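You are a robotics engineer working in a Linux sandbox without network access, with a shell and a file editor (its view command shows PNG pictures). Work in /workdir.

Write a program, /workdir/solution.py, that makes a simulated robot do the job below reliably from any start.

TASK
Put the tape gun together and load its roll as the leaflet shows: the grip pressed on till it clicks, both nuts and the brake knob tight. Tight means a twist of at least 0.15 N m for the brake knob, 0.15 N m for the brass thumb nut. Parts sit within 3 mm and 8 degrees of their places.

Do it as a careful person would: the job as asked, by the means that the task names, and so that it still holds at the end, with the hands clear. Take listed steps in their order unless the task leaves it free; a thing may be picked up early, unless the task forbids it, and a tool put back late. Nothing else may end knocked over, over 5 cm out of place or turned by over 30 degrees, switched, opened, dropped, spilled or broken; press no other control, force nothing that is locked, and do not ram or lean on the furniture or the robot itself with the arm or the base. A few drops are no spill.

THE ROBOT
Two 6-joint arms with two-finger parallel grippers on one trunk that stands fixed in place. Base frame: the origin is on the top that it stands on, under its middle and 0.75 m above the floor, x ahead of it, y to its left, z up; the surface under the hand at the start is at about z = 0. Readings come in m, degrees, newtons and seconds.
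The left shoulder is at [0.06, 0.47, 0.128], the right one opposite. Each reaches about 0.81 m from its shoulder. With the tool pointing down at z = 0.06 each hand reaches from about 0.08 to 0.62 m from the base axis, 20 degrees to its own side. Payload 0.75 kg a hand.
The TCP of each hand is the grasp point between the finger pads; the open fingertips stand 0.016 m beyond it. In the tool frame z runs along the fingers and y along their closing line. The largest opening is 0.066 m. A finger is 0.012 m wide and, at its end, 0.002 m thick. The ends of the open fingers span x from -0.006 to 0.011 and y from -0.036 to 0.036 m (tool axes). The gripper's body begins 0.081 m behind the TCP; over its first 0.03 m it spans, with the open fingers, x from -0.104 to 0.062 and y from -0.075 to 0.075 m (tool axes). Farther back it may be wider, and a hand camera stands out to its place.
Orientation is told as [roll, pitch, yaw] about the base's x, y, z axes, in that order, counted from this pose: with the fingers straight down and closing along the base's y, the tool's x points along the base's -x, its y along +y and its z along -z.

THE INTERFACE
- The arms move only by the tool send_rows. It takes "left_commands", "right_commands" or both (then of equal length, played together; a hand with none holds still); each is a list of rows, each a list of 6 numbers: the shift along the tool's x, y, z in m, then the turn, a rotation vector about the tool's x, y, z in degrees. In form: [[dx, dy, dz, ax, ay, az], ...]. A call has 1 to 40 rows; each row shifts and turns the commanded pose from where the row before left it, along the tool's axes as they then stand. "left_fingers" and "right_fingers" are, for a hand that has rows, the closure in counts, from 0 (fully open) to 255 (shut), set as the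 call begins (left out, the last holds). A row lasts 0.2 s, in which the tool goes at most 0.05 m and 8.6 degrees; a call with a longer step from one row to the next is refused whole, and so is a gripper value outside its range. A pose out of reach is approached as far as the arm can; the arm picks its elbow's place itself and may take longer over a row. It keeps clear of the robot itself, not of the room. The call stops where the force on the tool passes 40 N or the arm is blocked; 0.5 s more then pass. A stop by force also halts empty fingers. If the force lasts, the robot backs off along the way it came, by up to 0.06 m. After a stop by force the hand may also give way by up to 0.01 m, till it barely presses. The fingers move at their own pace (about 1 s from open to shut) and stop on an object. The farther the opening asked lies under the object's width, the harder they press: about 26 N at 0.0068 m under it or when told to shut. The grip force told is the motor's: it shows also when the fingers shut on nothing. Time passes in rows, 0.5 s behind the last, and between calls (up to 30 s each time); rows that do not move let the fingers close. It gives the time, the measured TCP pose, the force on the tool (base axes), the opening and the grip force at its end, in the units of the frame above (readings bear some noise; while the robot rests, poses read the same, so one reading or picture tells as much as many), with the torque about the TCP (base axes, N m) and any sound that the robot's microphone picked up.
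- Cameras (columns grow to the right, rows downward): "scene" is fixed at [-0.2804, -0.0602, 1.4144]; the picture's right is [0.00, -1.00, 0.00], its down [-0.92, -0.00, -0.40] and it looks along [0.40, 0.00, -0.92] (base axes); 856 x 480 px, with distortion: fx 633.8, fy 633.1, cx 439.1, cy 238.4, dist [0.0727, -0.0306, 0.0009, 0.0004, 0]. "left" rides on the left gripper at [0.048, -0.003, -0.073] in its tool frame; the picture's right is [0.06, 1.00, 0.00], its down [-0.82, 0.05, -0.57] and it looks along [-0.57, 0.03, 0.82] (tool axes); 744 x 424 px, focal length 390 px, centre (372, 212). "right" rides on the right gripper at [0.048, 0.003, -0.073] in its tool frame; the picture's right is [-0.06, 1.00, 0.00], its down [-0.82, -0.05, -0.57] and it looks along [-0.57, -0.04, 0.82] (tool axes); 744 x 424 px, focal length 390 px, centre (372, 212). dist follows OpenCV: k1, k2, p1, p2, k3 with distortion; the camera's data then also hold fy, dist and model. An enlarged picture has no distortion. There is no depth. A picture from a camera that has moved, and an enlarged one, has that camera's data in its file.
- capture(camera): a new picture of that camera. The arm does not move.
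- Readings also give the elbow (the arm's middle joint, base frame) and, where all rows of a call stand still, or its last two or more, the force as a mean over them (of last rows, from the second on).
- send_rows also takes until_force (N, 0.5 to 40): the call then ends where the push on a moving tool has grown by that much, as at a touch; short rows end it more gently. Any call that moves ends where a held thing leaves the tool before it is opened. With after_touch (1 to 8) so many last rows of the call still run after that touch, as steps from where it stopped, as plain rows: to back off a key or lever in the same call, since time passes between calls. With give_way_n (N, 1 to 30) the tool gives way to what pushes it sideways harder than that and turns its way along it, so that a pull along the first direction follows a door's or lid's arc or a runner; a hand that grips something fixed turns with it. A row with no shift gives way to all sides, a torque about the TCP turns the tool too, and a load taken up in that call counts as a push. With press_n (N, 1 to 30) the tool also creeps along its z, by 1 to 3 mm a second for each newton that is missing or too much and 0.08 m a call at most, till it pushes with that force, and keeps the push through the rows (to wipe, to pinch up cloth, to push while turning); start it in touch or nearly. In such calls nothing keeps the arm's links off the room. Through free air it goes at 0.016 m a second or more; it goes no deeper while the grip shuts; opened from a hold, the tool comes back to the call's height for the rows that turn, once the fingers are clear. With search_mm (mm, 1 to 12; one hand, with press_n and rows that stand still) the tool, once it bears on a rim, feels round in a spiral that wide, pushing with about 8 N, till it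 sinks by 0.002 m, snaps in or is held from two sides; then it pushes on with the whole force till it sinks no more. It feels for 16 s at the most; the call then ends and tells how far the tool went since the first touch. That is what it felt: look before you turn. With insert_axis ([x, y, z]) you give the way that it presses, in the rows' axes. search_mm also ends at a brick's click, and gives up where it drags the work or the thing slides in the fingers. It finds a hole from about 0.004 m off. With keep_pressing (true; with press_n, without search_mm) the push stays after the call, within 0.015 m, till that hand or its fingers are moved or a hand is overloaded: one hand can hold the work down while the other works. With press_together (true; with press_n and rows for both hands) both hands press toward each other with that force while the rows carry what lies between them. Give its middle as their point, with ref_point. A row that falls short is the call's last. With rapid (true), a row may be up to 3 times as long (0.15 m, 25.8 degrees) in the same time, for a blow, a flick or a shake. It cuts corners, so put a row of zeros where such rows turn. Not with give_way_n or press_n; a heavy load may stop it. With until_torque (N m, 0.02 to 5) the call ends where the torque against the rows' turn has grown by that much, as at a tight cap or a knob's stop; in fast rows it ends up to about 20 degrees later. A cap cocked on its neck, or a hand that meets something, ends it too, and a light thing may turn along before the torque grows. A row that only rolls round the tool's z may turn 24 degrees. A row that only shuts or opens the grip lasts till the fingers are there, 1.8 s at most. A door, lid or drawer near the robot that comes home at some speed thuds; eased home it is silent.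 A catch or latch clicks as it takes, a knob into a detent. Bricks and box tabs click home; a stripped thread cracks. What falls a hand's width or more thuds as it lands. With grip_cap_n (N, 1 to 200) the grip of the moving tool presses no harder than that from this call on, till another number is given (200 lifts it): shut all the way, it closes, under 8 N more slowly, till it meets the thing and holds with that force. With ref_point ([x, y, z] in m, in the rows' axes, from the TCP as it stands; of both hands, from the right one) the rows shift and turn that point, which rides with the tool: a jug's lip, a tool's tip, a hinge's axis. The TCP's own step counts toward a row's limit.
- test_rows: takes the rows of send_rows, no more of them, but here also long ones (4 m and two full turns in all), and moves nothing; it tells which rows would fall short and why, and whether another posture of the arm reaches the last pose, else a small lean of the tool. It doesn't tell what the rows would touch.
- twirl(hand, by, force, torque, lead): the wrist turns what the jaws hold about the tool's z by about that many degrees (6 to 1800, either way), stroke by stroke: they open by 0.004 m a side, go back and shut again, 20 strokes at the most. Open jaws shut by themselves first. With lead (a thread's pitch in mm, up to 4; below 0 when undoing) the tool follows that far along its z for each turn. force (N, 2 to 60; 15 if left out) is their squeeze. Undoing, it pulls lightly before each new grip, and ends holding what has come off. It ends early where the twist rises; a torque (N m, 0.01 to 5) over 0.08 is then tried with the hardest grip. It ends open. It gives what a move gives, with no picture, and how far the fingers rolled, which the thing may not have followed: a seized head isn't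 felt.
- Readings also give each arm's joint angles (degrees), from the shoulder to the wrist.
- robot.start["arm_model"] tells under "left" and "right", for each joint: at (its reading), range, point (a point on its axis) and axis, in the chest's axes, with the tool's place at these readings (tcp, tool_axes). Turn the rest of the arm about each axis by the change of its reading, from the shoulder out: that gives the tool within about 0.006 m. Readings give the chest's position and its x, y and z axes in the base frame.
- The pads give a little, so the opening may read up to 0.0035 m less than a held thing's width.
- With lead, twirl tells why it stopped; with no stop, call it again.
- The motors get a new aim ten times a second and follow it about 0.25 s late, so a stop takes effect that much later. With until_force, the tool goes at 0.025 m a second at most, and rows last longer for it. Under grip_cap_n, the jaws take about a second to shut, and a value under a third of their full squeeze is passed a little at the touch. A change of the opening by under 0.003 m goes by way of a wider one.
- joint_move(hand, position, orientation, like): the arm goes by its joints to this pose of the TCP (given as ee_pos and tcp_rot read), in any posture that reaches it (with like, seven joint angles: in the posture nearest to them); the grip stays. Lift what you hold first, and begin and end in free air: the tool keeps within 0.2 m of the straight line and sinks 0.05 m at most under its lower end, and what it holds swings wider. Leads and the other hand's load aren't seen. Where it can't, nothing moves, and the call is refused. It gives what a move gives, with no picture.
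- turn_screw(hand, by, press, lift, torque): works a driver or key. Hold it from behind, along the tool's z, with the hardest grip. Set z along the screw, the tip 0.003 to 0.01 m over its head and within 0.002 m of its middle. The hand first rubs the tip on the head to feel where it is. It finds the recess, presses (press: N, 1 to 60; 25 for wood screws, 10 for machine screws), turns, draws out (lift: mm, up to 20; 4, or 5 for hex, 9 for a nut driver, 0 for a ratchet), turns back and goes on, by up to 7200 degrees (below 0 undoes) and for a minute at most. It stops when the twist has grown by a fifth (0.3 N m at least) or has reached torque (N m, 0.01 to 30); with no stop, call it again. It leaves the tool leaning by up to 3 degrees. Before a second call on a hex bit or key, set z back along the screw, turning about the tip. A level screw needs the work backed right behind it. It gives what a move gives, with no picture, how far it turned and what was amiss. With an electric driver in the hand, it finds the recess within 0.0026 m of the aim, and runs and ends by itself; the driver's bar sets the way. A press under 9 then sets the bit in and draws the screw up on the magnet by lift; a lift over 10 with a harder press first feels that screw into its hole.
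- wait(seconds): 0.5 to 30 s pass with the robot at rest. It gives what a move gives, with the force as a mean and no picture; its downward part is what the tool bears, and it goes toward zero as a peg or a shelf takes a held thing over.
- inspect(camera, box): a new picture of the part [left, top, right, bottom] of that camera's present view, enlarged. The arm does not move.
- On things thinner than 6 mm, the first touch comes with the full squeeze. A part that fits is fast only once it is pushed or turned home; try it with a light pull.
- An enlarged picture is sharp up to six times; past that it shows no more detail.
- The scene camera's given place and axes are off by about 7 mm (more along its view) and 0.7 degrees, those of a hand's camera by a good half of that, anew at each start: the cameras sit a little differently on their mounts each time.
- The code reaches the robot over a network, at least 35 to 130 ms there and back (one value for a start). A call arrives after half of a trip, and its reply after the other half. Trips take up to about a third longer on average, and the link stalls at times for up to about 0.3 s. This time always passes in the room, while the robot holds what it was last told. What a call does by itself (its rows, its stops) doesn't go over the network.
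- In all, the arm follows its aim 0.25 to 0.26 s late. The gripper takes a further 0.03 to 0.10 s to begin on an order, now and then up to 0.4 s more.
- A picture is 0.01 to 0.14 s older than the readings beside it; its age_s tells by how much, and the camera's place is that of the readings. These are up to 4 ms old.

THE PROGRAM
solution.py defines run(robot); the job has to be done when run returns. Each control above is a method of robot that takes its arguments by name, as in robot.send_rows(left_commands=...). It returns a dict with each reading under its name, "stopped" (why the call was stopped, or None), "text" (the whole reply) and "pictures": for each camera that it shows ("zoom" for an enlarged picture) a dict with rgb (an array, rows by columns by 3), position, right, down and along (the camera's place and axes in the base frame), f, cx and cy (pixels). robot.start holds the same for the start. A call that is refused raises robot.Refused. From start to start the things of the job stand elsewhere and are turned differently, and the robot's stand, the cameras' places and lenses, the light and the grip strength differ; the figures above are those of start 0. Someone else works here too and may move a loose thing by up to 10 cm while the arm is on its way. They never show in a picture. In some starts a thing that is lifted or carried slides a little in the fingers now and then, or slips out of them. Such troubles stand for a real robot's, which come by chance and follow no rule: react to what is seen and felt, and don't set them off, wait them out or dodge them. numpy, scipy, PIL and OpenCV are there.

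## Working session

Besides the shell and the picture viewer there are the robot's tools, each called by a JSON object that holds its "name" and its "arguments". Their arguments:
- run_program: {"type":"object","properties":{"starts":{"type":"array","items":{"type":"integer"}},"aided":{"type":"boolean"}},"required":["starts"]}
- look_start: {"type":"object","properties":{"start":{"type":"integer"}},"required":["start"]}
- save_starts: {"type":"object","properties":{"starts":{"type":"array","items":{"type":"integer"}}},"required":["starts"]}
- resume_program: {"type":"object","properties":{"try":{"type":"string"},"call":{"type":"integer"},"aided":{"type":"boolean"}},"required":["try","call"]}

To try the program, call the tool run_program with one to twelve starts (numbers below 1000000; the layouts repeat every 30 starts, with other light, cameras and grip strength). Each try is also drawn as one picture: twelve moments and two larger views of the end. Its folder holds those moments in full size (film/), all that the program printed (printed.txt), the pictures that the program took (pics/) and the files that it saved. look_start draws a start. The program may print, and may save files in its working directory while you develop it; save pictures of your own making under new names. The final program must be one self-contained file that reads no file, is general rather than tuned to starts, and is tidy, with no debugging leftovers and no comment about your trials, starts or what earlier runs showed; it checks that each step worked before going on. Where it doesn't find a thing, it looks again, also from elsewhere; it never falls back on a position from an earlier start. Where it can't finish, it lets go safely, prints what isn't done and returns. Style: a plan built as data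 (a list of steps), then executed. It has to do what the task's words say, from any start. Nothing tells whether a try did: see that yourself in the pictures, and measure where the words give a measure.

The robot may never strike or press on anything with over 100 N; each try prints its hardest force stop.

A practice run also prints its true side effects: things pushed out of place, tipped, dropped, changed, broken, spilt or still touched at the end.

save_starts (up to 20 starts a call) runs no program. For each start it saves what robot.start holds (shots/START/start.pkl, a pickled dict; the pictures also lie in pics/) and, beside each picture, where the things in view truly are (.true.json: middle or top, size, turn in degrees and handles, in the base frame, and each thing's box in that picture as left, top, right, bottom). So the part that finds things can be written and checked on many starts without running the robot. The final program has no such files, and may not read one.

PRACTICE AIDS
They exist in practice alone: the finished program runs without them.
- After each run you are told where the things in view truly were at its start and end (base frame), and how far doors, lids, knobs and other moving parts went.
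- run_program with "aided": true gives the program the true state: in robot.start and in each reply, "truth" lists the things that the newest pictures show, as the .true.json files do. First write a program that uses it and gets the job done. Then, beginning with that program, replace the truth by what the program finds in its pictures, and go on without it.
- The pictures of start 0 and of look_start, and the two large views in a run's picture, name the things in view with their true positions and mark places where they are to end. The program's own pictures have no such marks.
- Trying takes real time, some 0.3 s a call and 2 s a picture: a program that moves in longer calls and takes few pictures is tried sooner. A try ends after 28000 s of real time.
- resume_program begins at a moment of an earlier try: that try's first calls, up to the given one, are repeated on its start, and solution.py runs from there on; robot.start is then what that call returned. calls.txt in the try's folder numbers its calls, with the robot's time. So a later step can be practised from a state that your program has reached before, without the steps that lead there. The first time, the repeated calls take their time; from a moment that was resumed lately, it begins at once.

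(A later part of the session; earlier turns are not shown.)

```bash
cd /workdir; ls; ls dev dev/src dev/x; wc -l dev/src/*.py; cat dev/src/e_job.py
```

```text
dev
pics
runs
shots
solution.py
start0
dev:
build.py
chk.py
core.py
exbase.py
fitfinger.py
fitfinger2.py
fitframe.py
fitframe2.py
fitkin.py
fitshape.py
geo.py
hooks.py
lg.sh
ov.py
sheet.py
slides.py
src
src_v1
src_v2
src_v3
stat.py
sub.py
t_pick.py
viz.py
x

dev/src:
a_geometry.py
b_shapes.py
c_world.py
d_arm.py
e_job.py
f_plan.py

dev/x:
hold.py
pop.py
t1.py
t2.py
  148 dev/src/a_geometry.py
  245 dev/src/b_shapes.py
  360 dev/src/c_world.py
  191 dev/src/d_arm.py
  630 dev/src/e_job.py
   57 dev/src/f_plan.py
 1631 total
# ------------------------------------------------------------------ parts

@dataclass
class Hold:
    """How a part is gripped (mm, degrees): its width there, the fingertips' height above its bottom, the
    hand's turn from the part's, the spot gripped and how far along the tool's x that spot lies."""
    width: float
    tips: float
    yaw: float = 0
    spot: tuple = (0, 0)
    along: float = TIP_X / MM

    def tool(self, half_turn=0.0):
        """The tool's pose in the part's frame."""
        return (shift(*np.multiply(self.spot, MM), self.tips * MM + TIP_Z) @ about_z(self.yaw * DEG + half_turn)
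                @ DOWN @ shift(x=-self.along * MM))


@dataclass
class Part:
    """A part's seat on the frame, the heights at which it meets an edge of its post, and its thread's pitch (mm)."""
    seat: tuple
    edges: tuple
    hold: Hold
    pitch: float = 0
    clicks: bool = False

    def drop(self, edge=0):
        """How far it goes down from an edge."""
        return (self.edges[edge] - self.seat[2]) * MM


PARTS = {
    "grip": Part((135.5, 5, HANDLE_TOP), (PEG_TOP,), Hold(34, 3.5, along=-19), clicks=True),
    "guide roller": Part((*INNER_POST, PLATE_TOP), (STUD_TOP, SHOULDER_TOP), Hold(18, 32)),
    "press roller": Part((*MIDDLE_POST, PLATE_TOP), (PIN_TOP, SHOULDER_TOP), Hold(32, 32)),
    "wiper": Part((-5, -113, PLATE_TOP), (STUD_TOP, SHOULDER_TOP), Hold(16.5, 32, yaw=90)),
    "side bar": Part((*MIDDLE_POST, SHOULDER_TOP), (STUD_TOP,), Hold(24.3, 1, yaw=34.6)),
    "first nut": Part((*INNER_POST, SHOULDER_TOP + 6), (STUD_TOP,), Hold(24, 3.5, along=0), pitch=1),
    "second nut": Part((*CORNER_POST, SHOULDER_TOP + 6), (STUD_TOP,), Hold(24, 3.5, along=0), pitch=1),
    "washer": Part((0, 0, PLATE_TOP), (AXLE_TOP,), Hold(40, 0.3)),
    "hub": Part((0, 0, 7.8), (AXLE_TOP,), Hold(22, 43.5)),
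    "roll": Part((0, 0, 10.8), (AXLE_TOP,), Hold(17, 33, spot=(0, 46.5))),
    "disc": Part((0, 0, 60.8), (AXLE_TOP,), Hold(24, 4.5)),
    "spring": Part((0, 0, 70.8), (AXLE_TOP,), Hold(14, 3)),
    "knob": Part((0, 0, 83), (AXLE_TOP,), Hold(32, 3, yaw=90, along=0), pitch=1.25),
}

# The fingertips on the grip: in its middle to press it on, and at its end, leaning out of the
# other hand's way, to hold the frame down.
FINGERTIPS = shift(z=TIP_Z) @ DOWN @ shift(x=-TIP_X)
GRIP_MIDDLE = shift(0.1355, 0.005, 0.032) @ FINGERTIPS
GRIP_END = shift(0.17, 0.005, 0.034) @ about_y(32 * DEG) @ FINGERTIPS
CLOSE_VIEWS = (0.18, -10, 15), (0.2, -55, 10), (0.22, 25, 25)
NUDGES = np.array([(0, 0), (0, 0), (1, 0), (-0.5, 0.9), (-0.5, -0.9), (-1.3, 0), (0.7, 1.2), (0.7, -1.2)]) * MM
TIGHT = 0.15           # N m
STROKE_END = 150 * DEG


def symmetries(name):
    return np.arange(0, 360, PERIOD.get(name, 15)) * DEG


def seats(name):
    """The part's possible poses on the frame."""
    return [shift(*np.multiply(PARTS[name].seat, MM)) @ about_z(turn) for turn in symmetries(name)]


def doubt(name, across, up, tilt, turn):
    """Standard deviations of a part's pose; the turn of a round part is never in question."""
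    return sigmas(across, up, tilt, turn if name in PERIOD else 0)


def above_tips(name):
    """How far the part stands up between the fingers that hold it."""
    return SHAPES[kind_of(name)].height - PARTS[name].hold.tips * MM


def finger_points(opening):
    """Points on both fingers, in the tool's frame."""
    return np.array([(x, side * (opening / 2 / MM + y), 16 - up) for side in (-1, 1) for up in range(0, 61, 6)
                     for x in np.linspace(-1.7 - 0.354 * up, 8.4 + 0.2 * up, 4)
                     for y in (0.098 * up, 1.7 + 0.44 * up)]) * MM


# -------------------------------------------------------------------- job

class Job:
    def __init__(self, robot):
        self.world, self.sounds = World(), []
        self.arms = {hand: Arm(robot, self.world, hand, self.sounds) for hand in HANDS}
        self.staying = set()      # hands that are parked or hold the frame
        self.last_seen, self.origin, self.failed_grips = {}, {}, []

    # ---- getting about

    def held_by(self, hand):
        return [name for name in self.world.things if self.world.parent(name) == hand]

    def outline(self, name):
        return moved(self.world.place(name), SHAPES[kind_of(name)].points)

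    def floor(self, hand, goal, start=None):
        """The least height of the tool at which it and its load pass over what stands on the way."""
        tool = self.arms[hand].tool()
        start = (tool if start is None else start)[:2, 3]
        own = np.vstack([moved(tool, finger_points(FULL_OPENING)), *map(self.outline, self.held_by(hand))]) - tool[:3, 3]
        way = goal[:2, 3] - start
        top = 25 * MM
        for name in self.world.things:
            if self.world.parent(name) not in HANDS:
                points = self.outline(name)
                share = np.clip((points[:, :2] - start) @ way / (way @ way + 1e-9), 0, 1)
                apart = np.linalg.norm(points[:, :2] - start - share[:, None] * way, axis=1)
                top = points[apart < np.hypot(*own.T[:2]).max() + 10 * MM, 2].max(initial=top)
        return top + 10 * MM - own[:, 2].min()

    def go(self, hand, goal, opening=None):
        self.park(OTHER[hand])
        self.staying.discard(hand)
        self.arms[hand].travel(goal, self.floor(hand, goal), opening)

    def park(self, hand):
        if hand not in self.staying:
            goal = shift(0.22, 0.36 * SIDE[hand], 0.24) @ DOWN
            self.arms[hand].travel(goal, self.floor(hand, goal))
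            self.staying.add(hand)

    def look_at(self, hand, point, away, yaw=0, pitch=20):
        """Takes a picture of a point from so far away, leaning toward the shoulder as far as the reach asks."""
        mount = self.world.mount(hand, self.world.mean)
        tool = about_z(yaw * DEG) @ about_y(pitch * DEG) @ DOWN
        tool = shift(*point - (tool @ mount @ shift(z=away))[:3, 3]) @ tool
        axis = np.cross((0, 0, 1), shoulder(hand) - point)
        for slant in np.arange(0, 45, 4) * DEG:
            goal = turned_about(point, slant * axis / np.linalg.norm(axis)) @ tool
            goal = at_height(goal, max(goal[2, 3], self.floor(hand, goal, goal) + SAG))
            if within_reach(hand, goal, elbow=42) and goal[0, 3] > 0.12:
                self.go(hand, goal, FULL_OPENING)
                return self.arms[hand].view()
        return None

    def views(self, hand, point, viewpoints):
        """Pictures of a point, one after the other, from those viewpoints that the arm reaches."""
        return filter(None, (self.look_at(hand, point, *viewpoint) for viewpoint in viewpoints))

    # ---- finding things

    def assembly(self):
        return ["frame"] + [name for name in self.world.things if self.world.parent(name) == "frame"]

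    def frame_middle(self):
        return (self.world.place("frame") @ shift(0.05, -0.05))[:3, 3]

    def calibrate(self, hand):
        """Learns the arm's and its camera's errors from the fingers and from views of the frame."""
        world, seen, fingers = self.world, 0, False
        for viewpoint in ((0.33, 0, 15), (0.27, 25, 0), (0.24, -25, 25), (0.25, -70, 10), (0.2, -30, 0),
                          (0.2, 15, 15), (0.3, -45, 20), (0.3, 10, 10), (0.24, -10, 5)):
            known = "frame" in world.things
            middle = self.frame_middle() if known else np.array([0.28, 0, 0])
            view = self.look_at(hand, middle, *viewpoint)
            if view is None:
                continue
            fingers |= bool(world.track(view, [hand], reach=6 if fingers else 30, share=0.85))
            if known:
                seen += world.find(view, ["frame"], "frame", 0.06, 10 * DEG)
            else:
                seen += world.discover(view, "frame", shift(*middle), 0.18)
            if seen >= 6 and fingers:
                break
        if seen < 4 or not fingers:
            raise Trouble(f"the {hand} camera does not find the frame")

    def survey(self, hand):
        """Looks over this hand's side of the bench for the parts."""
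        middle = np.array([0.28, 0.26 * SIDE[hand], 0.008])
        self.scan(self.look_at(hand, middle, 0.33, 0, 25), shift(*middle), 0.17)

    def scan(self, view, around, span):
        """Forgets the loose parts that a picture fails to show, and looks in it for all that are missing."""
        world = self.world
        for name in [name for name in PARTS if name in world.things and world.parent(name) is None]:
            if distance(world.place(name), around) < span:
                fit = world.fit(view, [name], 8)
                if fit.visible[name] > 25 and not fit.shows(name, 0.5):
                    self.lose(name, "has been moved")
        for name in PARTS:
            if name not in world.things:
                world.discover(view, name, around, span)

    def lose(self, name, why):
        """Forgets where a part is, so that it will be searched for."""
        self.last_seen[name] = self.world.place(name)[:2, 3]
        del self.world.things[name]
        return Trouble(f"the {name} {why}")

    def search(self, name):
        """Looks for a part on its post, round where it was last seen, then all over the bench."""
        if name in self.origin and self.search_post(name):
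            return
        spots = [(x, y) for y in (-0.36, -0.22, -0.07, 0.07, 0.22, 0.36) for x in (0.2, 0.34)]
        if name in self.last_seen:
            last = self.last_seen[name]
            spots = [last] + sorted(spots, key=lambda spot: np.linalg.norm(spot - last))
        for away, yaw in ((0.27, 0), (0.22, -50)):
            for x, y in spots:
                view = self.look_at("left" if y > 0 else "right", np.array([x, y, 0.008]), away, yaw, 25)
                if view:
                    self.scan(view, shift(x, y, 0.008), 0.14)
                if name in self.world.things:
                    return
        raise Trouble(f"the {name} is nowhere to be seen")

    def search_post(self, name):
        """Looks from several sides whether a part is anywhere along its post."""
        world, seat = self.world, seats(name)[0]
        point = (world.place("frame") @ seat @ shift(z=SHAPES[kind_of(name)].height / 2))[:3, 3]
        for view in self.views("left", point, CLOSE_VIEWS):
            self.sight_frame(view)
            for height in np.arange(0, PARTS[name].drop(), 4 * MM):
                world.put(name, "frame", shift(z=height) @ seat, doubt(name, 0.6, 2, 1, 20 if PARTS[name].pitch else 2))
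                if world.track(view, [name], share=0.7):
                    return True
            del world.things[name]
        return False

    def sight_frame(self, view):
        """Takes in the frame, which a touch may have shifted, and what is on it. Returns what shows."""
        self.world.loosen("frame", sigmas(0.7, 0, 0, 0.4))
        return self.world.follow(view, self.assembly(), sigmas(3.5, 0, 0, 2))

    def seek_frame(self, view):
        """The same for a frame that may have been moved a long way."""
        shown = self.sight_frame(view)
        if "frame" in shown:
            return shown
        self.world.loosen("frame", sigmas(40, 0, 0, 10))
        anchors = [name for name in ("grip", "frame") if name in self.assembly()]
        return next(filter(None, (self.world.find(view, self.assembly(), name, 0.12, 45 * DEG) for name in anchors)), [])

    def locate_frame(self):
        for hand in [hand for hand in HANDS if not self.held_by(hand)]:
            views = self.views(hand, self.frame_middle(), ((0.27, 0, 20), (0.33, -35, 15), (0.33, 20, 10)))
            if any(map(self.seek_frame, views)):
                return
        raise Trouble("the frame is nowhere to be seen")

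    def in_place(self, name, screwed_down):
        """Whether the part, as last seen, sits on its seat or, not yet screwed down, on its thread."""
        part, local = PARTS[name], self.world.local(name)
        off = local[:3, 3] - np.multiply(part.seat, MM)
        highest = part.drop() if part.pitch and not screwed_down else 2.5 * MM
        return np.linalg.norm(off[:2]) < 2.5 * MM and -3 * MM < off[2] < highest and lean(local) < 5 * DEG

    def check(self, hand, name, screwed_down=False):
        """Sees that a mounted part is in place, if need be from several sides."""
        point = (self.world.place(name) @ shift(z=SHAPES[kind_of(name)].height / 2))[:3, 3]
        seen = False
        for shown in chain([self.sight_frame(self.arms[hand].view())],
                           map(self.seek_frame, self.views(hand, point, CLOSE_VIEWS))):
            seen |= name in shown
            if name in shown and self.in_place(name, screwed_down):
                return
        raise Trouble(f"the {name} is off its seat") if seen else self.lose(name, "does not show on the frame")

    # ---- choosing a grip

    def awkwardness(self, hand, tool, name, opening, rise):
        """The cost of a pose of the tool: infinite beyond reach, high near other things or facing the window."""
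        if not (within_reach(hand, tool) and within_reach(hand, shift(z=rise) @ tool)):
            return np.inf
        points, gap = moved(tool, finger_points(opening)), 1.0
        for other in self.world.things:
            if other != name and self.world.parent(other) not in HANDS:
                local = moved(inverse(self.world.place(other)), points)
                for planes in SHAPES[kind_of(other)].solids:
                    beside = planes[np.abs(planes[:, 2]) < 0.5]
                    under = local[local[:, 2] < -planes[planes[:, 2].argmax(), 3] - 0.5 * MM]
                    gap = (under @ beside[:, :3].T + beside[:, 3]).max(1).min(initial=gap)
        body = moved(tool, np.array([(x, y, -0.081) for x in (-0.104, 0.062) for y in (-0.075, 0.075)]))
        near_leaflet = (body[:, 0] - 0.5 * body[:, 2]).max() - 0.40
        yaw = heading(tool) / DEG
        failures = sum(distance(tool, failed) < 0.015 and abs(wrapped(yaw - heading(failed) / DEG, 180)) < 40
                       for failed in self.failed_grips)
        return (abs(wrapped(yaw + 10, 360)) + 3 * max(0, 60 - abs(wrapped(yaw - 95, 360))) + 300 * failures
                + 60 * max(0, 8 - gap / MM) + 10 * max(0, near_leaflet / MM))

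    def best_end(self, hand, name, grasp, ends, rise):
        """The cheapest of these poses for a part held so: its cost and its index."""
        opening = (PARTS[name].hold.width + 10) * MM
< truncated lines 346-369 >
...       place = upright((*spot, 0), heading(self.world.place("frame")))
        if room(spot) < SHAPES[kind_of(name)].radius + 5 * MM:
            place = self.origin.get(name, place)
        return [place @ about_z(turn) for turn in symmetries(name)]

    # ---- handling

    def pick(self, name, hand, turn, grasp):
        world, arm, hold = self.world, self.arms[hand], PARTS[name].hold
        opening, clear = min((hold.width + 12) * MM, FULL_OPENING), above_tips(name)
        world.put(name, None, world.place(name) @ about_z(turn), resting(name))

        def goal(rise=0.0):
            return shift(z=rise) @ levelled(world.place(name)) @ grasp

        self.go(hand, goal(clear + 0.04), FULL_OPENING)
        if not world.discover(arm.view(), name, levelled(world.place(name)), 0.02, 15 * DEG):
            raise self.lose(name, "is not where it was")
        arm.approach(goal(clear + 0.012))
        if name not in world.track(arm.view(), [name, hand]):
            raise self.lose(name, "is not where it was")
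        arm.set_fingers(opening)
        arm.approach(goal(clear + 0.006))
        arm.sink(goal(), 5 * MM, 8 * MM)
        if name not in world.track(arm.view(), [name]):
            raise self.lose(name, "is not where it was")
        arm.settle(goal(), across=0.8 * MM, up=1.2 * MM)
        if arm.miss(goal())[0][2] > -3 * MM:
            arm.set_fingers(0)
        if not self.grips(hand, name):
            self.failed_grips.append(goal())
            raise self.lose(name, "was missed by the fingers")
        self.origin.setdefault(name, levelled(world.place(name)))
        local = inverse(arm.tool()) @ world.place(name)
        local = shift(y=-moved(local, np.array([*hold.spot, hold.tips]) * MM)[1]) @ local
        world.put(name, hand, local, doubt(name, 0.8, 0.8, 1.2, 2))
        arm.lift(0.025)
        self.sight_load(hand, name)

    def grips(self, hand, name):
        return abs(self.arms[hand].opening / MM + 1.5 - PARTS[name].hold.width) < 3.5

    def sight_load(self, hand, name):
        """Looks how the part lies in the fingers, and returns the picture."""
        view = self.arms[hand].view()
        self.world.loosen(name, doubt(name, 0.3, 0.3, 0.5, 0.3))
        if not (self.grips(hand, name) and self.world.follow(view, [name], doubt(name, 3, 3, 6, 3))):
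            raise Trouble(f"the {name} has slipped in the fingers")
        return view

    def release(self, hand, name):
        arm = self.arms[hand]
        arm.play([shift(z=max(0, arm.push() - 5 * MM)) @ arm.aim])
        arm.set_fingers(arm.opening + 10 * MM)
        arm.lift(max(above_tips(name) + 0.02, self.floor(hand, arm.tool()) - arm.tool()[2, 3]), stride=0.02)
        arm.set_fingers(FULL_OPENING)

    def set_down(self, hand, name, ends):
        """Stands the held part on the bench."""
        arm, grasp = self.arms[hand], inverse(self.world.local(name))
        goal = ends[self.best_end(hand, name, grasp, ends, 0.02)[1]] @ grasp
        self.go(hand, shift(z=0.025) @ goal)
        arm.approach(shift(z=0.012) @ goal)
        arm.sink(goal, -2 * MM, 4 * MM)
        self.world.put(name, None, at_height(levelled(self.world.place(name)), ends[0][2, 3]), doubt(name, 1, 1.5, 1, 1))
        self.release(hand, name)

    def fetch(self, name):
        """Gets the part into a hand that reaches its seat, if need be by way of the table between the arms."""
        ends, rise = [self.world.place("frame") @ seat for seat in seats(name)], PARTS[name].drop() + 0.02
        cost, *way = self.best_grip(name, ends, rise)
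        if cost == np.inf:
            spare = self.spare_places(name)
            cost, *way = self.best_grip(name, spare, 0.02)
            if cost < np.inf:
                self.pick(name, *way)
                self.set_down(way[0], name, spare)
                cost, *way = self.best_grip(name, ends, rise)
        if cost == np.inf:
            raise Trouble(f"no hand can take the {name} to its seat")
        self.pick(name, *way)
        return way[0]

    # ---- putting a part on

    def vantage(self, hand, goal):
        """A pose near the goal from which the frame shows past the fingers and their load."""
        world, arm, options = self.world, self.arms[hand], []
        for back in (0, 0.025, 0.05, 0.075, 0.1):
            tool = goal @ shift(x=back)
            tool = at_height(tool, max(tool[2, 3], self.floor(hand, tool, goal) + 0.01)) if back else tool
            if within_reach(hand, tool, elbow=25) or not back:
                world.read_tool[hand] = world.reading_for(hand, tool)
                edges = sum(world.visible_edges(arm.last_view, name, world.mean)[:, 9].sum() for name in self.assembly())
                world.read_tool[hand] = arm.read
                options.append((min(edges, 90) - 300 * back, tool))
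        return max(options, key=lambda option: option[0])[1]

    def carried(self, name, seat, rise=0.0):
        """The tool's pose with its load so far above this seat."""
        return shift(z=rise) @ self.world.place("frame") @ seat @ inverse(self.world.local(name))

    def bring_over(self, hand, name, seat):
        """Takes the held part to just above its post."""
        arm, drop = self.arms[hand], PARTS[name].drop()
        self.go(hand, self.vantage(hand, self.carried(name, seat, drop + 0.03)))
        if not self.sight_frame(self.sight_load(hand, name)):
            raise Trouble("the frame is not where it was")
        above = self.carried(name, seat, drop + 0.025)
        if distance(arm.tool(), above) > 0.012:
            arm.approach(at_height(above, max(arm.tool()[2, 3], above[2, 3])))
        arm.approach(self.carried(name, seat, drop + 0.012))

    def ease_past(self, hand, name, seat, edge):
        """Lowers the held part past an edge so high above its seat; if it lands on it, tries close by."""
        arm, past = self.arms[hand], edge - (2 * MM if PARTS[name].pitch else min(5 * MM, edge / 2))
        for nudge in NUDGES:
            self.sight_frame(self.sight_load(hand, name))
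            spot = shift(*nudge) @ seat
            if arm.miss(self.carried(name, spot, edge + 0.005))[0][2] < -2 * MM:
                arm.approach(self.carried(name, spot, edge + 0.005))
            arm.settle(self.carried(name, spot, edge + 0.004), across=0.5 * MM, up=2.2 * MM)
            hover = arm.aim
            if arm.sink(self.carried(name, spot), past, 3 * MM) <= past + 0.7 * MM:
                return spot
            arm.play([shift(z=0.009) @ hover])
        raise Trouble(f"the {name} does not go onto its post")

    def lower(self, hand, name, seat):
        """Takes the part down its post, shaking it loose if it sticks. Returns its height above the seat."""
        arm, part = self.arms[hand], PARTS[name]
        for edge in range(len(part.edges)):
            spot = self.ease_past(hand, name, seat, part.drop(edge))
        goal = self.carried(name, spot)
        height = arm.sink(goal, 0.5 * MM, 2 * MM if part.pitch else 10 * MM)
        for _ in range(3):
            if height > 2.5 * MM and not (part.pitch or part.clicks):
                arm.shake(arm.steered(goal, max(0, arm.push())))
                height = arm.sink(goal, 0.5 * MM, 6 * MM)
        return height

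    def latched(self):
        return [sound for sound in self.sounds if sound in ("snap", "click", "pop")][-1:] not in ([], ["pop"])

    def touch_grip(self, spot):
        """Sets the right hand's fingertips on the grip."""
        arm = self.arms["right"]
        self.go("right", shift(z=0.04) @ self.world.place("frame") @ spot, FULL_OPENING)
        if "grip" not in self.sight_frame(arm.view()):
            raise Trouble("the grip does not show on the handle")
        top = self.world.place("frame") @ spot
        arm.set_fingers(10 * MM)
        arm.approach(shift(z=0.012) @ top)
        if abs(arm.sink(top, -6 * MM, 3 * MM)) > 5.5 * MM:
            raise Trouble("the fingers do not meet the grip")

    def press_grip(self):
        """Presses on the grip, unless it has clicked and not come loose since."""
        if self.latched():
            return
        arm = self.arms["right"]
        self.touch_grip(GRIP_MIDDLE)
        for force in (15, 25):
            if not self.latched():
                arm.send([STILL] * 8, press_n=force)
        arm.lift(0.035)
        arm.set_fingers(FULL_OPENING)
        if not self.latched():
            raise Trouble("the grip does not click")

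    def mount(self, name):
        """Takes a part to its seat and lets go; one with a thread is only started on it. Returns the hand."""
        world, part = self.world, PARTS[name]
        hand = self.fetch(name)
        arm, ends = self.arms[hand], [world.place("frame") @ seat for seat in seats(name)]
        seat = seats(name)[self.best_end(hand, name, inverse(world.local(name)), ends, part.drop() + 0.015)[1]]
        self.bring_over(hand, name, seat)
        height, held = self.lower(hand, name, seat), world.local(name)
        turn = STROKE_END - arm.wrist() if part.pitch else 0
        world.put(name, "frame", shift(z=height if part.pitch else 0) @ seat @ about_z(-turn), doubt(name, 0.6, 2, 1, 3))
        if turn:
            arm.play([arm.aim @ held @ about_z(-angle) @ inverse(held) for angle in np.arange(0, turn, 7.5 * DEG)])
        self.release(hand, name)
        return hand

    def fit(self, name):
        if name not in self.world.things:
            self.search(name)
        hand = "left" if name in self.assembly() and self.in_place(name, screwed_down=False) else self.mount(name)
        if PARTS[name].clicks and not self.latched():
            self.press_grip()
            hand = "right"
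        self.check(hand, name)

    # ---- tightening

    def hold_frame(self):
        """The right hand holds the frame down on the bench, so that it cannot turn along."""
        self.touch_grip(GRIP_END)
        self.arms["right"].bear_down(12)
        self.staying.add("right")

    def over(self, name, yaw, rise=0.0):
        """The tool's pose for turning a part, or so far above it."""
        return upright(self.world.place(name)[:3, 3], yaw) @ shift(z=PARTS[name].hold.tips * MM + TIP_Z + rise) @ DOWN

    def take_anew(self, name, wrist):
        """The left hand lets go of the part, turns to about this angle of the wrist and grips it again."""
        world, arm, hold = self.world, self.arms["left"], PARTS[name].hold
        arm.set_fingers((hold.width + 13) * MM)
        world.loosen(name, doubt(name, 0.1, 0.7, 0.2, 3))
        self.sight_frame(arm.view())
        angle = wrist - arm.wrist()
        if name in PERIOD:
            angle += wrapped(heading(arm.tool()) - angle - heading(world.place(name)) - hold.yaw * DEG, PERIOD[name] * DEG)
        arm.roll(angle)
        arm.settle(self.over(name, heading(arm.tool())), across=1.1 * MM, up=1.5 * MM, tries=6)
        arm.set_fingers(0)
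        if not self.grips("left", name):
            raise Trouble(f"the {name} was missed by the fingers")

    def turn(self, name, angle, **options):
        """Turns the gripped part down its thread; tells whether the whole turn was made."""
        world = self.world
        loose = world.local(name)[2, 3] / MM - PARTS[name].seat[2] > 3
        turned = self.arms["left"].roll(angle, stride=(20 if loose else 8.5) * DEG, **options)
        parent, base = world.things[name]
        world.things[name] = parent, shift(z=-turned / (2 * np.pi) * PARTS[name].pitch * MM) @ base @ about_z(-turned)
        return turned == angle

    def snug_up(self, name, friction):
        """Turns in small steps till the twist is ample or the fingers slip. Returns the greatest twist."""
        most = 0.0
        for _ in range(14):
            self.turn(name, 3 * DEG)
            twist = self.arms["left"].twist() - friction
            most = max(most, twist)
            if twist > 1.5 * TIGHT or twist < most - 0.07:
                break
        return most

    def screw_down(self, name):
        arm, free_twists = self.arms["left"], [0.05]
        for _ in range(round(PARTS[name].drop() / MM / PARTS[name].pitch * 1.3) + 4):
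            self.take_anew(name, -135 * DEG)
            if self.turn(name, STROKE_END - arm.wrist(), until_torque=0.8 * TIGHT):
                free_twists.append(arm.twist())
                continue
            for _ in range(3):
                self.take_anew(name, -40 * DEG)
                twist = self.snug_up(name, np.median(free_twists))
                if twist > 1.2 * TIGHT:
                    return
                if twist < 0.5 * TIGHT:
                    break
        raise Trouble(f"the {name} does not come tight")

    def tighten(self, name):
        """The left hand screws a part down while the right one keeps the frame from turning along."""
        arm = self.arms["left"]
        if name not in self.assembly():
            self.fit(name)
        self.hold_frame()
        self.go("left", self.over(name, -20 * DEG, 0.045), FULL_OPENING)
        if name not in self.sight_frame(arm.view()):
            raise self.lose(name, "does not show on its thread")
        arm.set_fingers((PARTS[name].hold.width + 13) * MM)
        arm.approach(self.over(name, -20 * DEG, above_tips(name) + 0.008))
        arm.sink(self.over(name, -20 * DEG), 4 * MM, 6 * MM)
        self.screw_down(name)
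        self.raise_hands()
        self.world.loosen(name, doubt(name, 0.1, 1, 0.2, 10))
        self.check("left", name, screwed_down=True)

    # ---- winding up

    def raise_hands(self):
        """Opens and lifts each hand that carries nothing."""
        for hand in ("left", "right"):
            arm = self.arms[hand]
            arm.ease_off()
            for name in self.held_by(hand):
                if arm.opening < 3 * MM:
                    self.lose(name, "has slipped out")
            if not self.held_by(hand) and arm.read[2, 3] < 0.16:
                arm.set_fingers(arm.opening + 12 * MM)
                arm.lift(0.04)
                arm.set_fingers(FULL_OPENING)
                self.staying.discard(hand)

    def unload(self):
        for hand in HANDS:
            for name in self.held_by(hand):
                self.set_down(hand, name, self.spare_places(name))

    def recover(self):
        self.raise_hands()
        if "frame" in self.world.things:
            self.locate_frame()
        self.unload()

    def inspect(self, hand):
        """Looks the finished tape gun over."""
        self.press_grip()
        shown = set()
        for view in self.views(hand, self.frame_middle() + (0, 0, 0.04), ((0.24, 0, 15), (0.24, -50, 10))):
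            shown.update(self.sight_frame(view))
        wrong = [name for name in PARTS if name in shown and not self.in_place(name, screwed_down=True)]
        if wrong or "frame" not in shown:
            raise Trouble(f"not in place: {', '.join(wrong) or 'frame'}")

    def withdraw(self):
        self.raise_hands()
        self.unload()
        for hand in HANDS:
            self.park(hand)
```

```bash
cd /workdir; sed -n 255,292p dev/src/e_job.py; cat dev/src/f_plan.py; cat dev/src/d_arm.py
```

```text
    def check(self, hand, name, screwed_down=False):
        """Sees that a mounted part is in place, if need be from several sides."""
        point = (self.world.place(name) @ shift(z=SHAPES[kind_of(name)].height / 2))[:3, 3]
        seen = False
        for shown in chain([self.sight_frame(self.arms[hand].view())],
                           map(self.seek_frame, self.views(hand, point, CLOSE_VIEWS))):
            seen |= name in shown
            if name in shown and self.in_place(name, screwed_down):
                return
        raise Trouble(f"the {name} is off its seat") if seen else self.lose(name, "does not show on the frame")

    # ---- choosing a grip

    def awkwardness(self, hand, tool, name, opening, rise):
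        """The cost of a pose of the tool: infinite beyond reach, high near other things or facing the window."""
        if not (within_reach(hand, tool) and within_reach(hand, shift(z=rise) @ tool)):
            return np.inf
        points, gap = moved(tool, finger_points(opening)), 1.0
        for other in self.world.things:
            if other != name and self.world.parent(other) not in HANDS:
                local = moved(inverse(self.world.place(other)), points)
                for planes in SHAPES[kind_of(other)].solids:
                    beside = planes[np.abs(planes[:, 2]) < 0.5]
                    under = local[local[:, 2] < -planes[planes[:, 2].argmax(), 3] - 0.5 * MM]
                    gap = (under @ beside[:, :3].T + beside[:, 3]).max(1).min(initial=gap)
        body = moved(tool, np.array([(x, y, -0.081) for x in (-0.104, 0.062) for y in (-0.075, 0.075)]))
        near_leaflet = (body[:, 0] - 0.5 * body[:, 2]).max() - 0.40
        yaw = heading(tool) / DEG
        failures = sum(distance(tool, failed) < 0.015 and abs(wrapped(yaw - heading(failed) / DEG, 180)) < 40
                       for failed in self.failed_grips)
        return (abs(wrapped(yaw + 10, 360)) + 3 * max(0, 60 - abs(wrapped(yaw - 95, 360))) + 300 * failures
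                + 60 * max(0, 8 - gap / MM) + 10 * max(0, near_leaflet / MM))

    def best_end(self, hand, name, grasp, ends, rise):
        """The cheapest of these poses for a part held so: its cost and its index."""
        opening = (PARTS[name].hold.width + 10) * MM
        costs = [self.awkwardness(hand, end @ grasp, name, opening, rise) for end in ends]
# ------------------------------------------------------------------- plan

@dataclass
class Step:
    title: str
    action: object
    subject: str


PLAN = [
    Step("measure the right arm's errors", Job.calibrate, "right"),
    Step("look over the right side", Job.survey, "right"),
    Step("measure the left arm's errors", Job.calibrate, "left"),
    Step("look over the left side", Job.survey, "left"),
    Step("press the grip on", Job.fit, "grip"),
    Step("put the guide roller on", Job.fit, "guide roller"),
    Step("put the press roller on", Job.fit, "press roller"),
    Step("put the wiper on", Job.fit, "wiper"),
    Step("put the side bar on", Job.fit, "side bar"),
    Step("start the first nut", Job.fit, "first nut"),
    Step("tighten the first nut", Job.tighten, "first nut"),
    Step("start the second nut", Job.fit, "second nut"),
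    Step("tighten the second nut", Job.tighten, "second nut"),
    Step("put the brake washer on", Job.fit, "washer"),
    Step("put the hub on", Job.fit, "hub"),
    Step("load the roll", Job.fit, "roll"),
    Step("put the retaining disc on", Job.fit, "disc"),
    Step("put the brake spring on", Job.fit, "spring"),
    Step("start the brake knob", Job.fit, "knob"),
    Step("tighten the brake knob", Job.tighten, "knob"),
    Step("look the tape gun over", Job.inspect, "left"),
]
TRIES = 6


def carry_out(job, step, troubles):
    """Tries a step till it works; tells whether it did."""
    for attempt in range(TRIES):
        try:
            if attempt:
                job.recover()
            step.action(job, step.subject)
            return True
        except troubles as trouble:
            print(f"{step.title}: {trouble}")
    return False


def run(robot):
    job, troubles, remaining = Job(robot), (Trouble, robot.Refused), list(PLAN)
    while remaining and carry_out(job, remaining[0], troubles):
        remaining.pop(0)
    try:
        job.withdraw()
    except troubles as trouble:
        print(f"withdrawing the hands: {trouble}")
    print("Not done: " + "; ".join(step.title for step in remaining) if remaining else "The tape gun is together.")
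# ----------------------------------------------------------------- motion

SAG = 0.024            # how far under its aim the tool may stay on the way up
STILL = [0.0] * 6
GIVE = np.array([0, 4, 2.5, 0, 0, 0]) * 1e-3           # how the joints yield to a light push, in radians for a N m
SHAKE = np.array([0.25, 0, -0.5, 0.6, 0.7, 0]) * DEG   # joint swings that just overcome the friction


class Arm:
    """Moves one soft arm. Goals are true poses of the tool; 'aim' is what the motors are told."""

    def __init__(self, robot, world, hand, sounds):
        self.robot, self.world, self.hand, self.sounds = robot, world, hand, sounds
        self.take(robot.start)
        self.lose_aim()
        world.add_arm(hand, self.read, View(hand, robot.start["pictures"][hand], self.opening))

    def take(self, reply):
        rotation = Rotation.from_euler("xyz", reply[f"{self.hand}_tcp_rot"], degrees=True).as_matrix()
        self.read = self.world.read_tool[self.hand] = pose(rotation, reply[f"{self.hand}_ee_pos"]) @ DOWN
        self.opening, self.reply = reply[f"{self.hand}_gripper_width"], reply
        return self.listen(reply)

    def listen(self, reply):
        for line in reply.get("text", "").splitlines():
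            if line.startswith("heard"):
                self.sounds += re.findall(r"\w+", line)
        return reply

    def lose_aim(self):
        self.aim, self.aim_known, self.unpressed = self.read, False, None

    def tool(self):
        return self.world.tool(self.hand)

    def view(self):
        picture = self.listen(self.robot.capture(camera=self.hand))["pictures"][self.hand]
        self.last_view = View(self.hand, picture, self.opening)
        self.world.attend(self.last_view)
        return self.last_view

    def send(self, rows, opening=None, **options):
        if opening is not None:
            options[f"{self.hand}_fingers"] = int(np.clip(round(255 * (1 - opening / FULL_OPENING)), 0, 255))
        stopped = self.take(self.robot.send_rows(**{f"{self.hand}_commands": rows}, **options))["stopped"]
        if stopped or "press_n" in options:
            self.lose_aim()
        return stopped

    def play(self, aims, stride=0.04, rest=1, opening=None):
        """Leads the aim through these poses."""
        rows = []
        for aim in aims:
            step = inverse(self.aim) @ aim
            count = int(max(np.linalg.norm(step[:3, 3]) / stride, np.linalg.norm(rotation_vector(step)) / (8 * DEG))) + 1
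            start = self.aim
            for share in np.arange(1, count + 1) / count:
                following = between(start, aim, share)
                step, self.aim = inverse(self.aim) @ following, following
                rows.append(np.r_[step[:3, 3], rotation_vector(step) / DEG].tolist())
        rows += [STILL] * rest
        for first in range(0, len(rows), 40):
            if self.send(rows[first:first + 40], opening):
                raise Trouble(f"the {self.hand} arm was stopped: {self.reply['stopped']}")

    def set_fingers(self, opening):
        self.send([STILL], opening)

    def reachable(self, aim):
        """The pose, lowered as far as the arm needs to get there."""
        for drop in np.arange(0, 0.1, 0.003):
            if within_reach(self.hand, shift(z=-drop) @ aim, elbow=22):
                return shift(z=-drop) @ aim
        raise Trouble(f"a place is out of the {self.hand} arm's reach")

    def travel(self, goal, floor, opening=None):
        """Goes up to the floor's height if under it, across, and down to the goal."""
        if self.tool()[2, 3] < floor - 4 * MM and distance(self.tool(), goal) > 5 * MM:
            self.lift(floor - self.tool()[2, 3], stride=0.03)
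        start, end = self.aim, self.reachable(self.world.reading_for(self.hand, goal))
        first, last = joints_for(self.hand, start), joints_for(self.hand, end)
        count = int(max(distance(start, end) / 0.035, np.abs(last - first).max() / (7 * DEG))) + 1
        way = []
        for share in np.linspace(0, 1, count + 1):
            aim = pose(forward(self.hand, first + share * (last - first))[:3, :3], between(start, end, share)[:3, 3])
            way.append(self.reachable(at_height(aim, max(aim[2, 3], floor + SAG))))
        self.play(way + [end], stride=0.045, rest=2, opening=opening)
        if not self.aim_known:
            angles = Rotation.from_matrix((end @ DOWN)[:3, :3]).as_euler("xyz", degrees=True)
            self.take(self.robot.joint_move(hand=self.hand, position=end[:3, 3].tolist(), orientation=angles.tolist(),
                                            like=self.reply[f"{self.hand}_joint angles"]))
            self.aim_known = True

    def miss(self, goal):
        """The shift and the turn, in the room's axes, that the tool lacks."""
        wanted = self.world.reading_for(self.hand, goal)
        return wanted[:3, 3] - self.read[:3, 3], rotation_vector(wanted @ inverse(self.read))

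    def steered(self, goal, rise, gain=0.8):
        """The aim, raised by so much and corrected for what the tool lacks sideways and in its turn."""
        offset, turn = self.miss(goal)
        wanted = self.world.reading_for(self.hand, goal)
        aside = self.aim[:2, 3] + gain * offset[:2] - wanted[:2, 3]
        aside *= min(1, 9 * MM / (np.linalg.norm(aside) + 1e-9))
        spin = rotation_vector(motion([0, 0, 0, *gain * turn * (np.abs(turn) > 0.3 * DEG)]) @ self.aim @ inverse(wanted))
        spin *= min(1, 4 * DEG / (np.linalg.norm(spin) + 1e-9))
        rotation = (motion([0, 0, 0, *spin]) @ wanted)[:3, :3]
        return self.reachable(pose(rotation, [*wanted[:2, 3] + aside, self.aim[2, 3] + rise]))

    def approach(self, goal, stride=0.02):
        """A short straight move that allows for how the tool has been trailing its aim."""
        self.play([self.steered(goal, self.miss(goal)[0][2], gain=1)], stride)

    def settle(self, goal, across=0.6 * MM, up=1.5 * MM, tries=8):
        """Creeps onto the goal."""
        for attempt in range(tries):
            offset, turn = self.miss(goal)
            if np.linalg.norm(offset[:2]) < across and abs(offset[2]) < up and np.linalg.norm(turn) < 0.8 * DEG:
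                return
            if offset[2] < -up and self.bearing():
                return
            stuck = attempt > 0 and abs(offset[2]) > up
            aim = self.steered(goal, 0.6 * offset[2] + stuck * np.sign(offset[2]) * 1.5 * MM)
            self.shake(aim) if attempt else self.play([aim])

    def shake(self, aim):
        """Ends on this aim after a fading shake, which frees the joints from their friction."""
        joints = joints_for(self.hand, aim)
        self.play([forward(self.hand, joints + swing * SHAKE) for swing in (1, -1, 0.75, -0.75, 0.5, -0.5, 0.25)] + [aim])

    def push(self):
        """How far the aim lies under the tool; each mm beyond the first few presses with about 0.4 N."""
        return self.read[2, 3] - self.aim[2, 3]

    def bearing(self):
        """Whether something holds the tool up."""
        return self.reply[f"{self.hand}_ft_force"][2] > 6 or self.push() > 14 * MM

    def sink(self, goal, enough, step):
        """Goes down the goal's vertical till it is only so high above it or is held up; returns that height."""
        while True:
            height = -self.miss(goal)[0][2]
            if height <= enough or self.bearing():
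                return height
            self.play([self.steered(goal, -min(step, max(height - enough, 2 * MM)), gain=0.7)], stride=6 * MM)

    def bear_down(self, force):
        """Presses so much harder on what the fingertips touch: straight down, so that it is not pushed aside."""
        joints = joints_for(self.hand, self.aim)
        heights = [(forward(self.hand, joints + step) @ shift(z=TIP_Z))[2, 3] for step in 1e-4 * np.eye(7, 6)]
        levers = (np.array(heights[:6]) - heights[6]) / 1e-4
        self.unpressed = self.aim
        self.play([forward(self.hand, joints - force * levers * GIVE)], stride=5 * MM)

    def ease_off(self):
        """Takes back that push, if any, and reads the arm at rest."""
        if self.unpressed is not None:
            self.play([self.unpressed], stride=5 * MM)
            self.unpressed = None
        self.send([STILL] * 2)

    def wrist(self):
        return joints_for(self.hand, self.aim)[5]

    def roll(self, angle, stride=23 * DEG, **options):
        """Turns the tool about its own axis, clockwise from above, and returns how far it got."""
        count, before, aim = int(abs(angle) / stride) + 1, joints_for(self.hand, self.read)[5], self.aim
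        stopped = self.send([[0, 0, 0, 0, 0, angle / count / DEG]] * count + [STILL] * 2, **options)
        if not stopped:
            self.aim = aim @ about_z(angle)
            return angle
        if "torque" not in stopped:
            raise Trouble(f"the {self.hand} arm was stopped: {stopped}")
        angle = joints_for(self.hand, self.read)[5] - before
        self.play([aim @ about_z(angle)])
        return angle

    def twist(self):
        """The torque that resists a clockwise turn."""
        return self.reply[f"{self.hand}_wrist_torque"][2]

    def lift(self, height, stride=0.012):
        """Goes straight up by at least so much."""
        top = self.read[2, 3] + height
        for _ in range(3):
            self.play([self.reachable(at_height(self.aim, max(top + SAG, self.aim[2, 3] + top - self.read[2, 3])))],
                      stride)
            if self.read[2, 3] > top - 2 * MM:
                return
```

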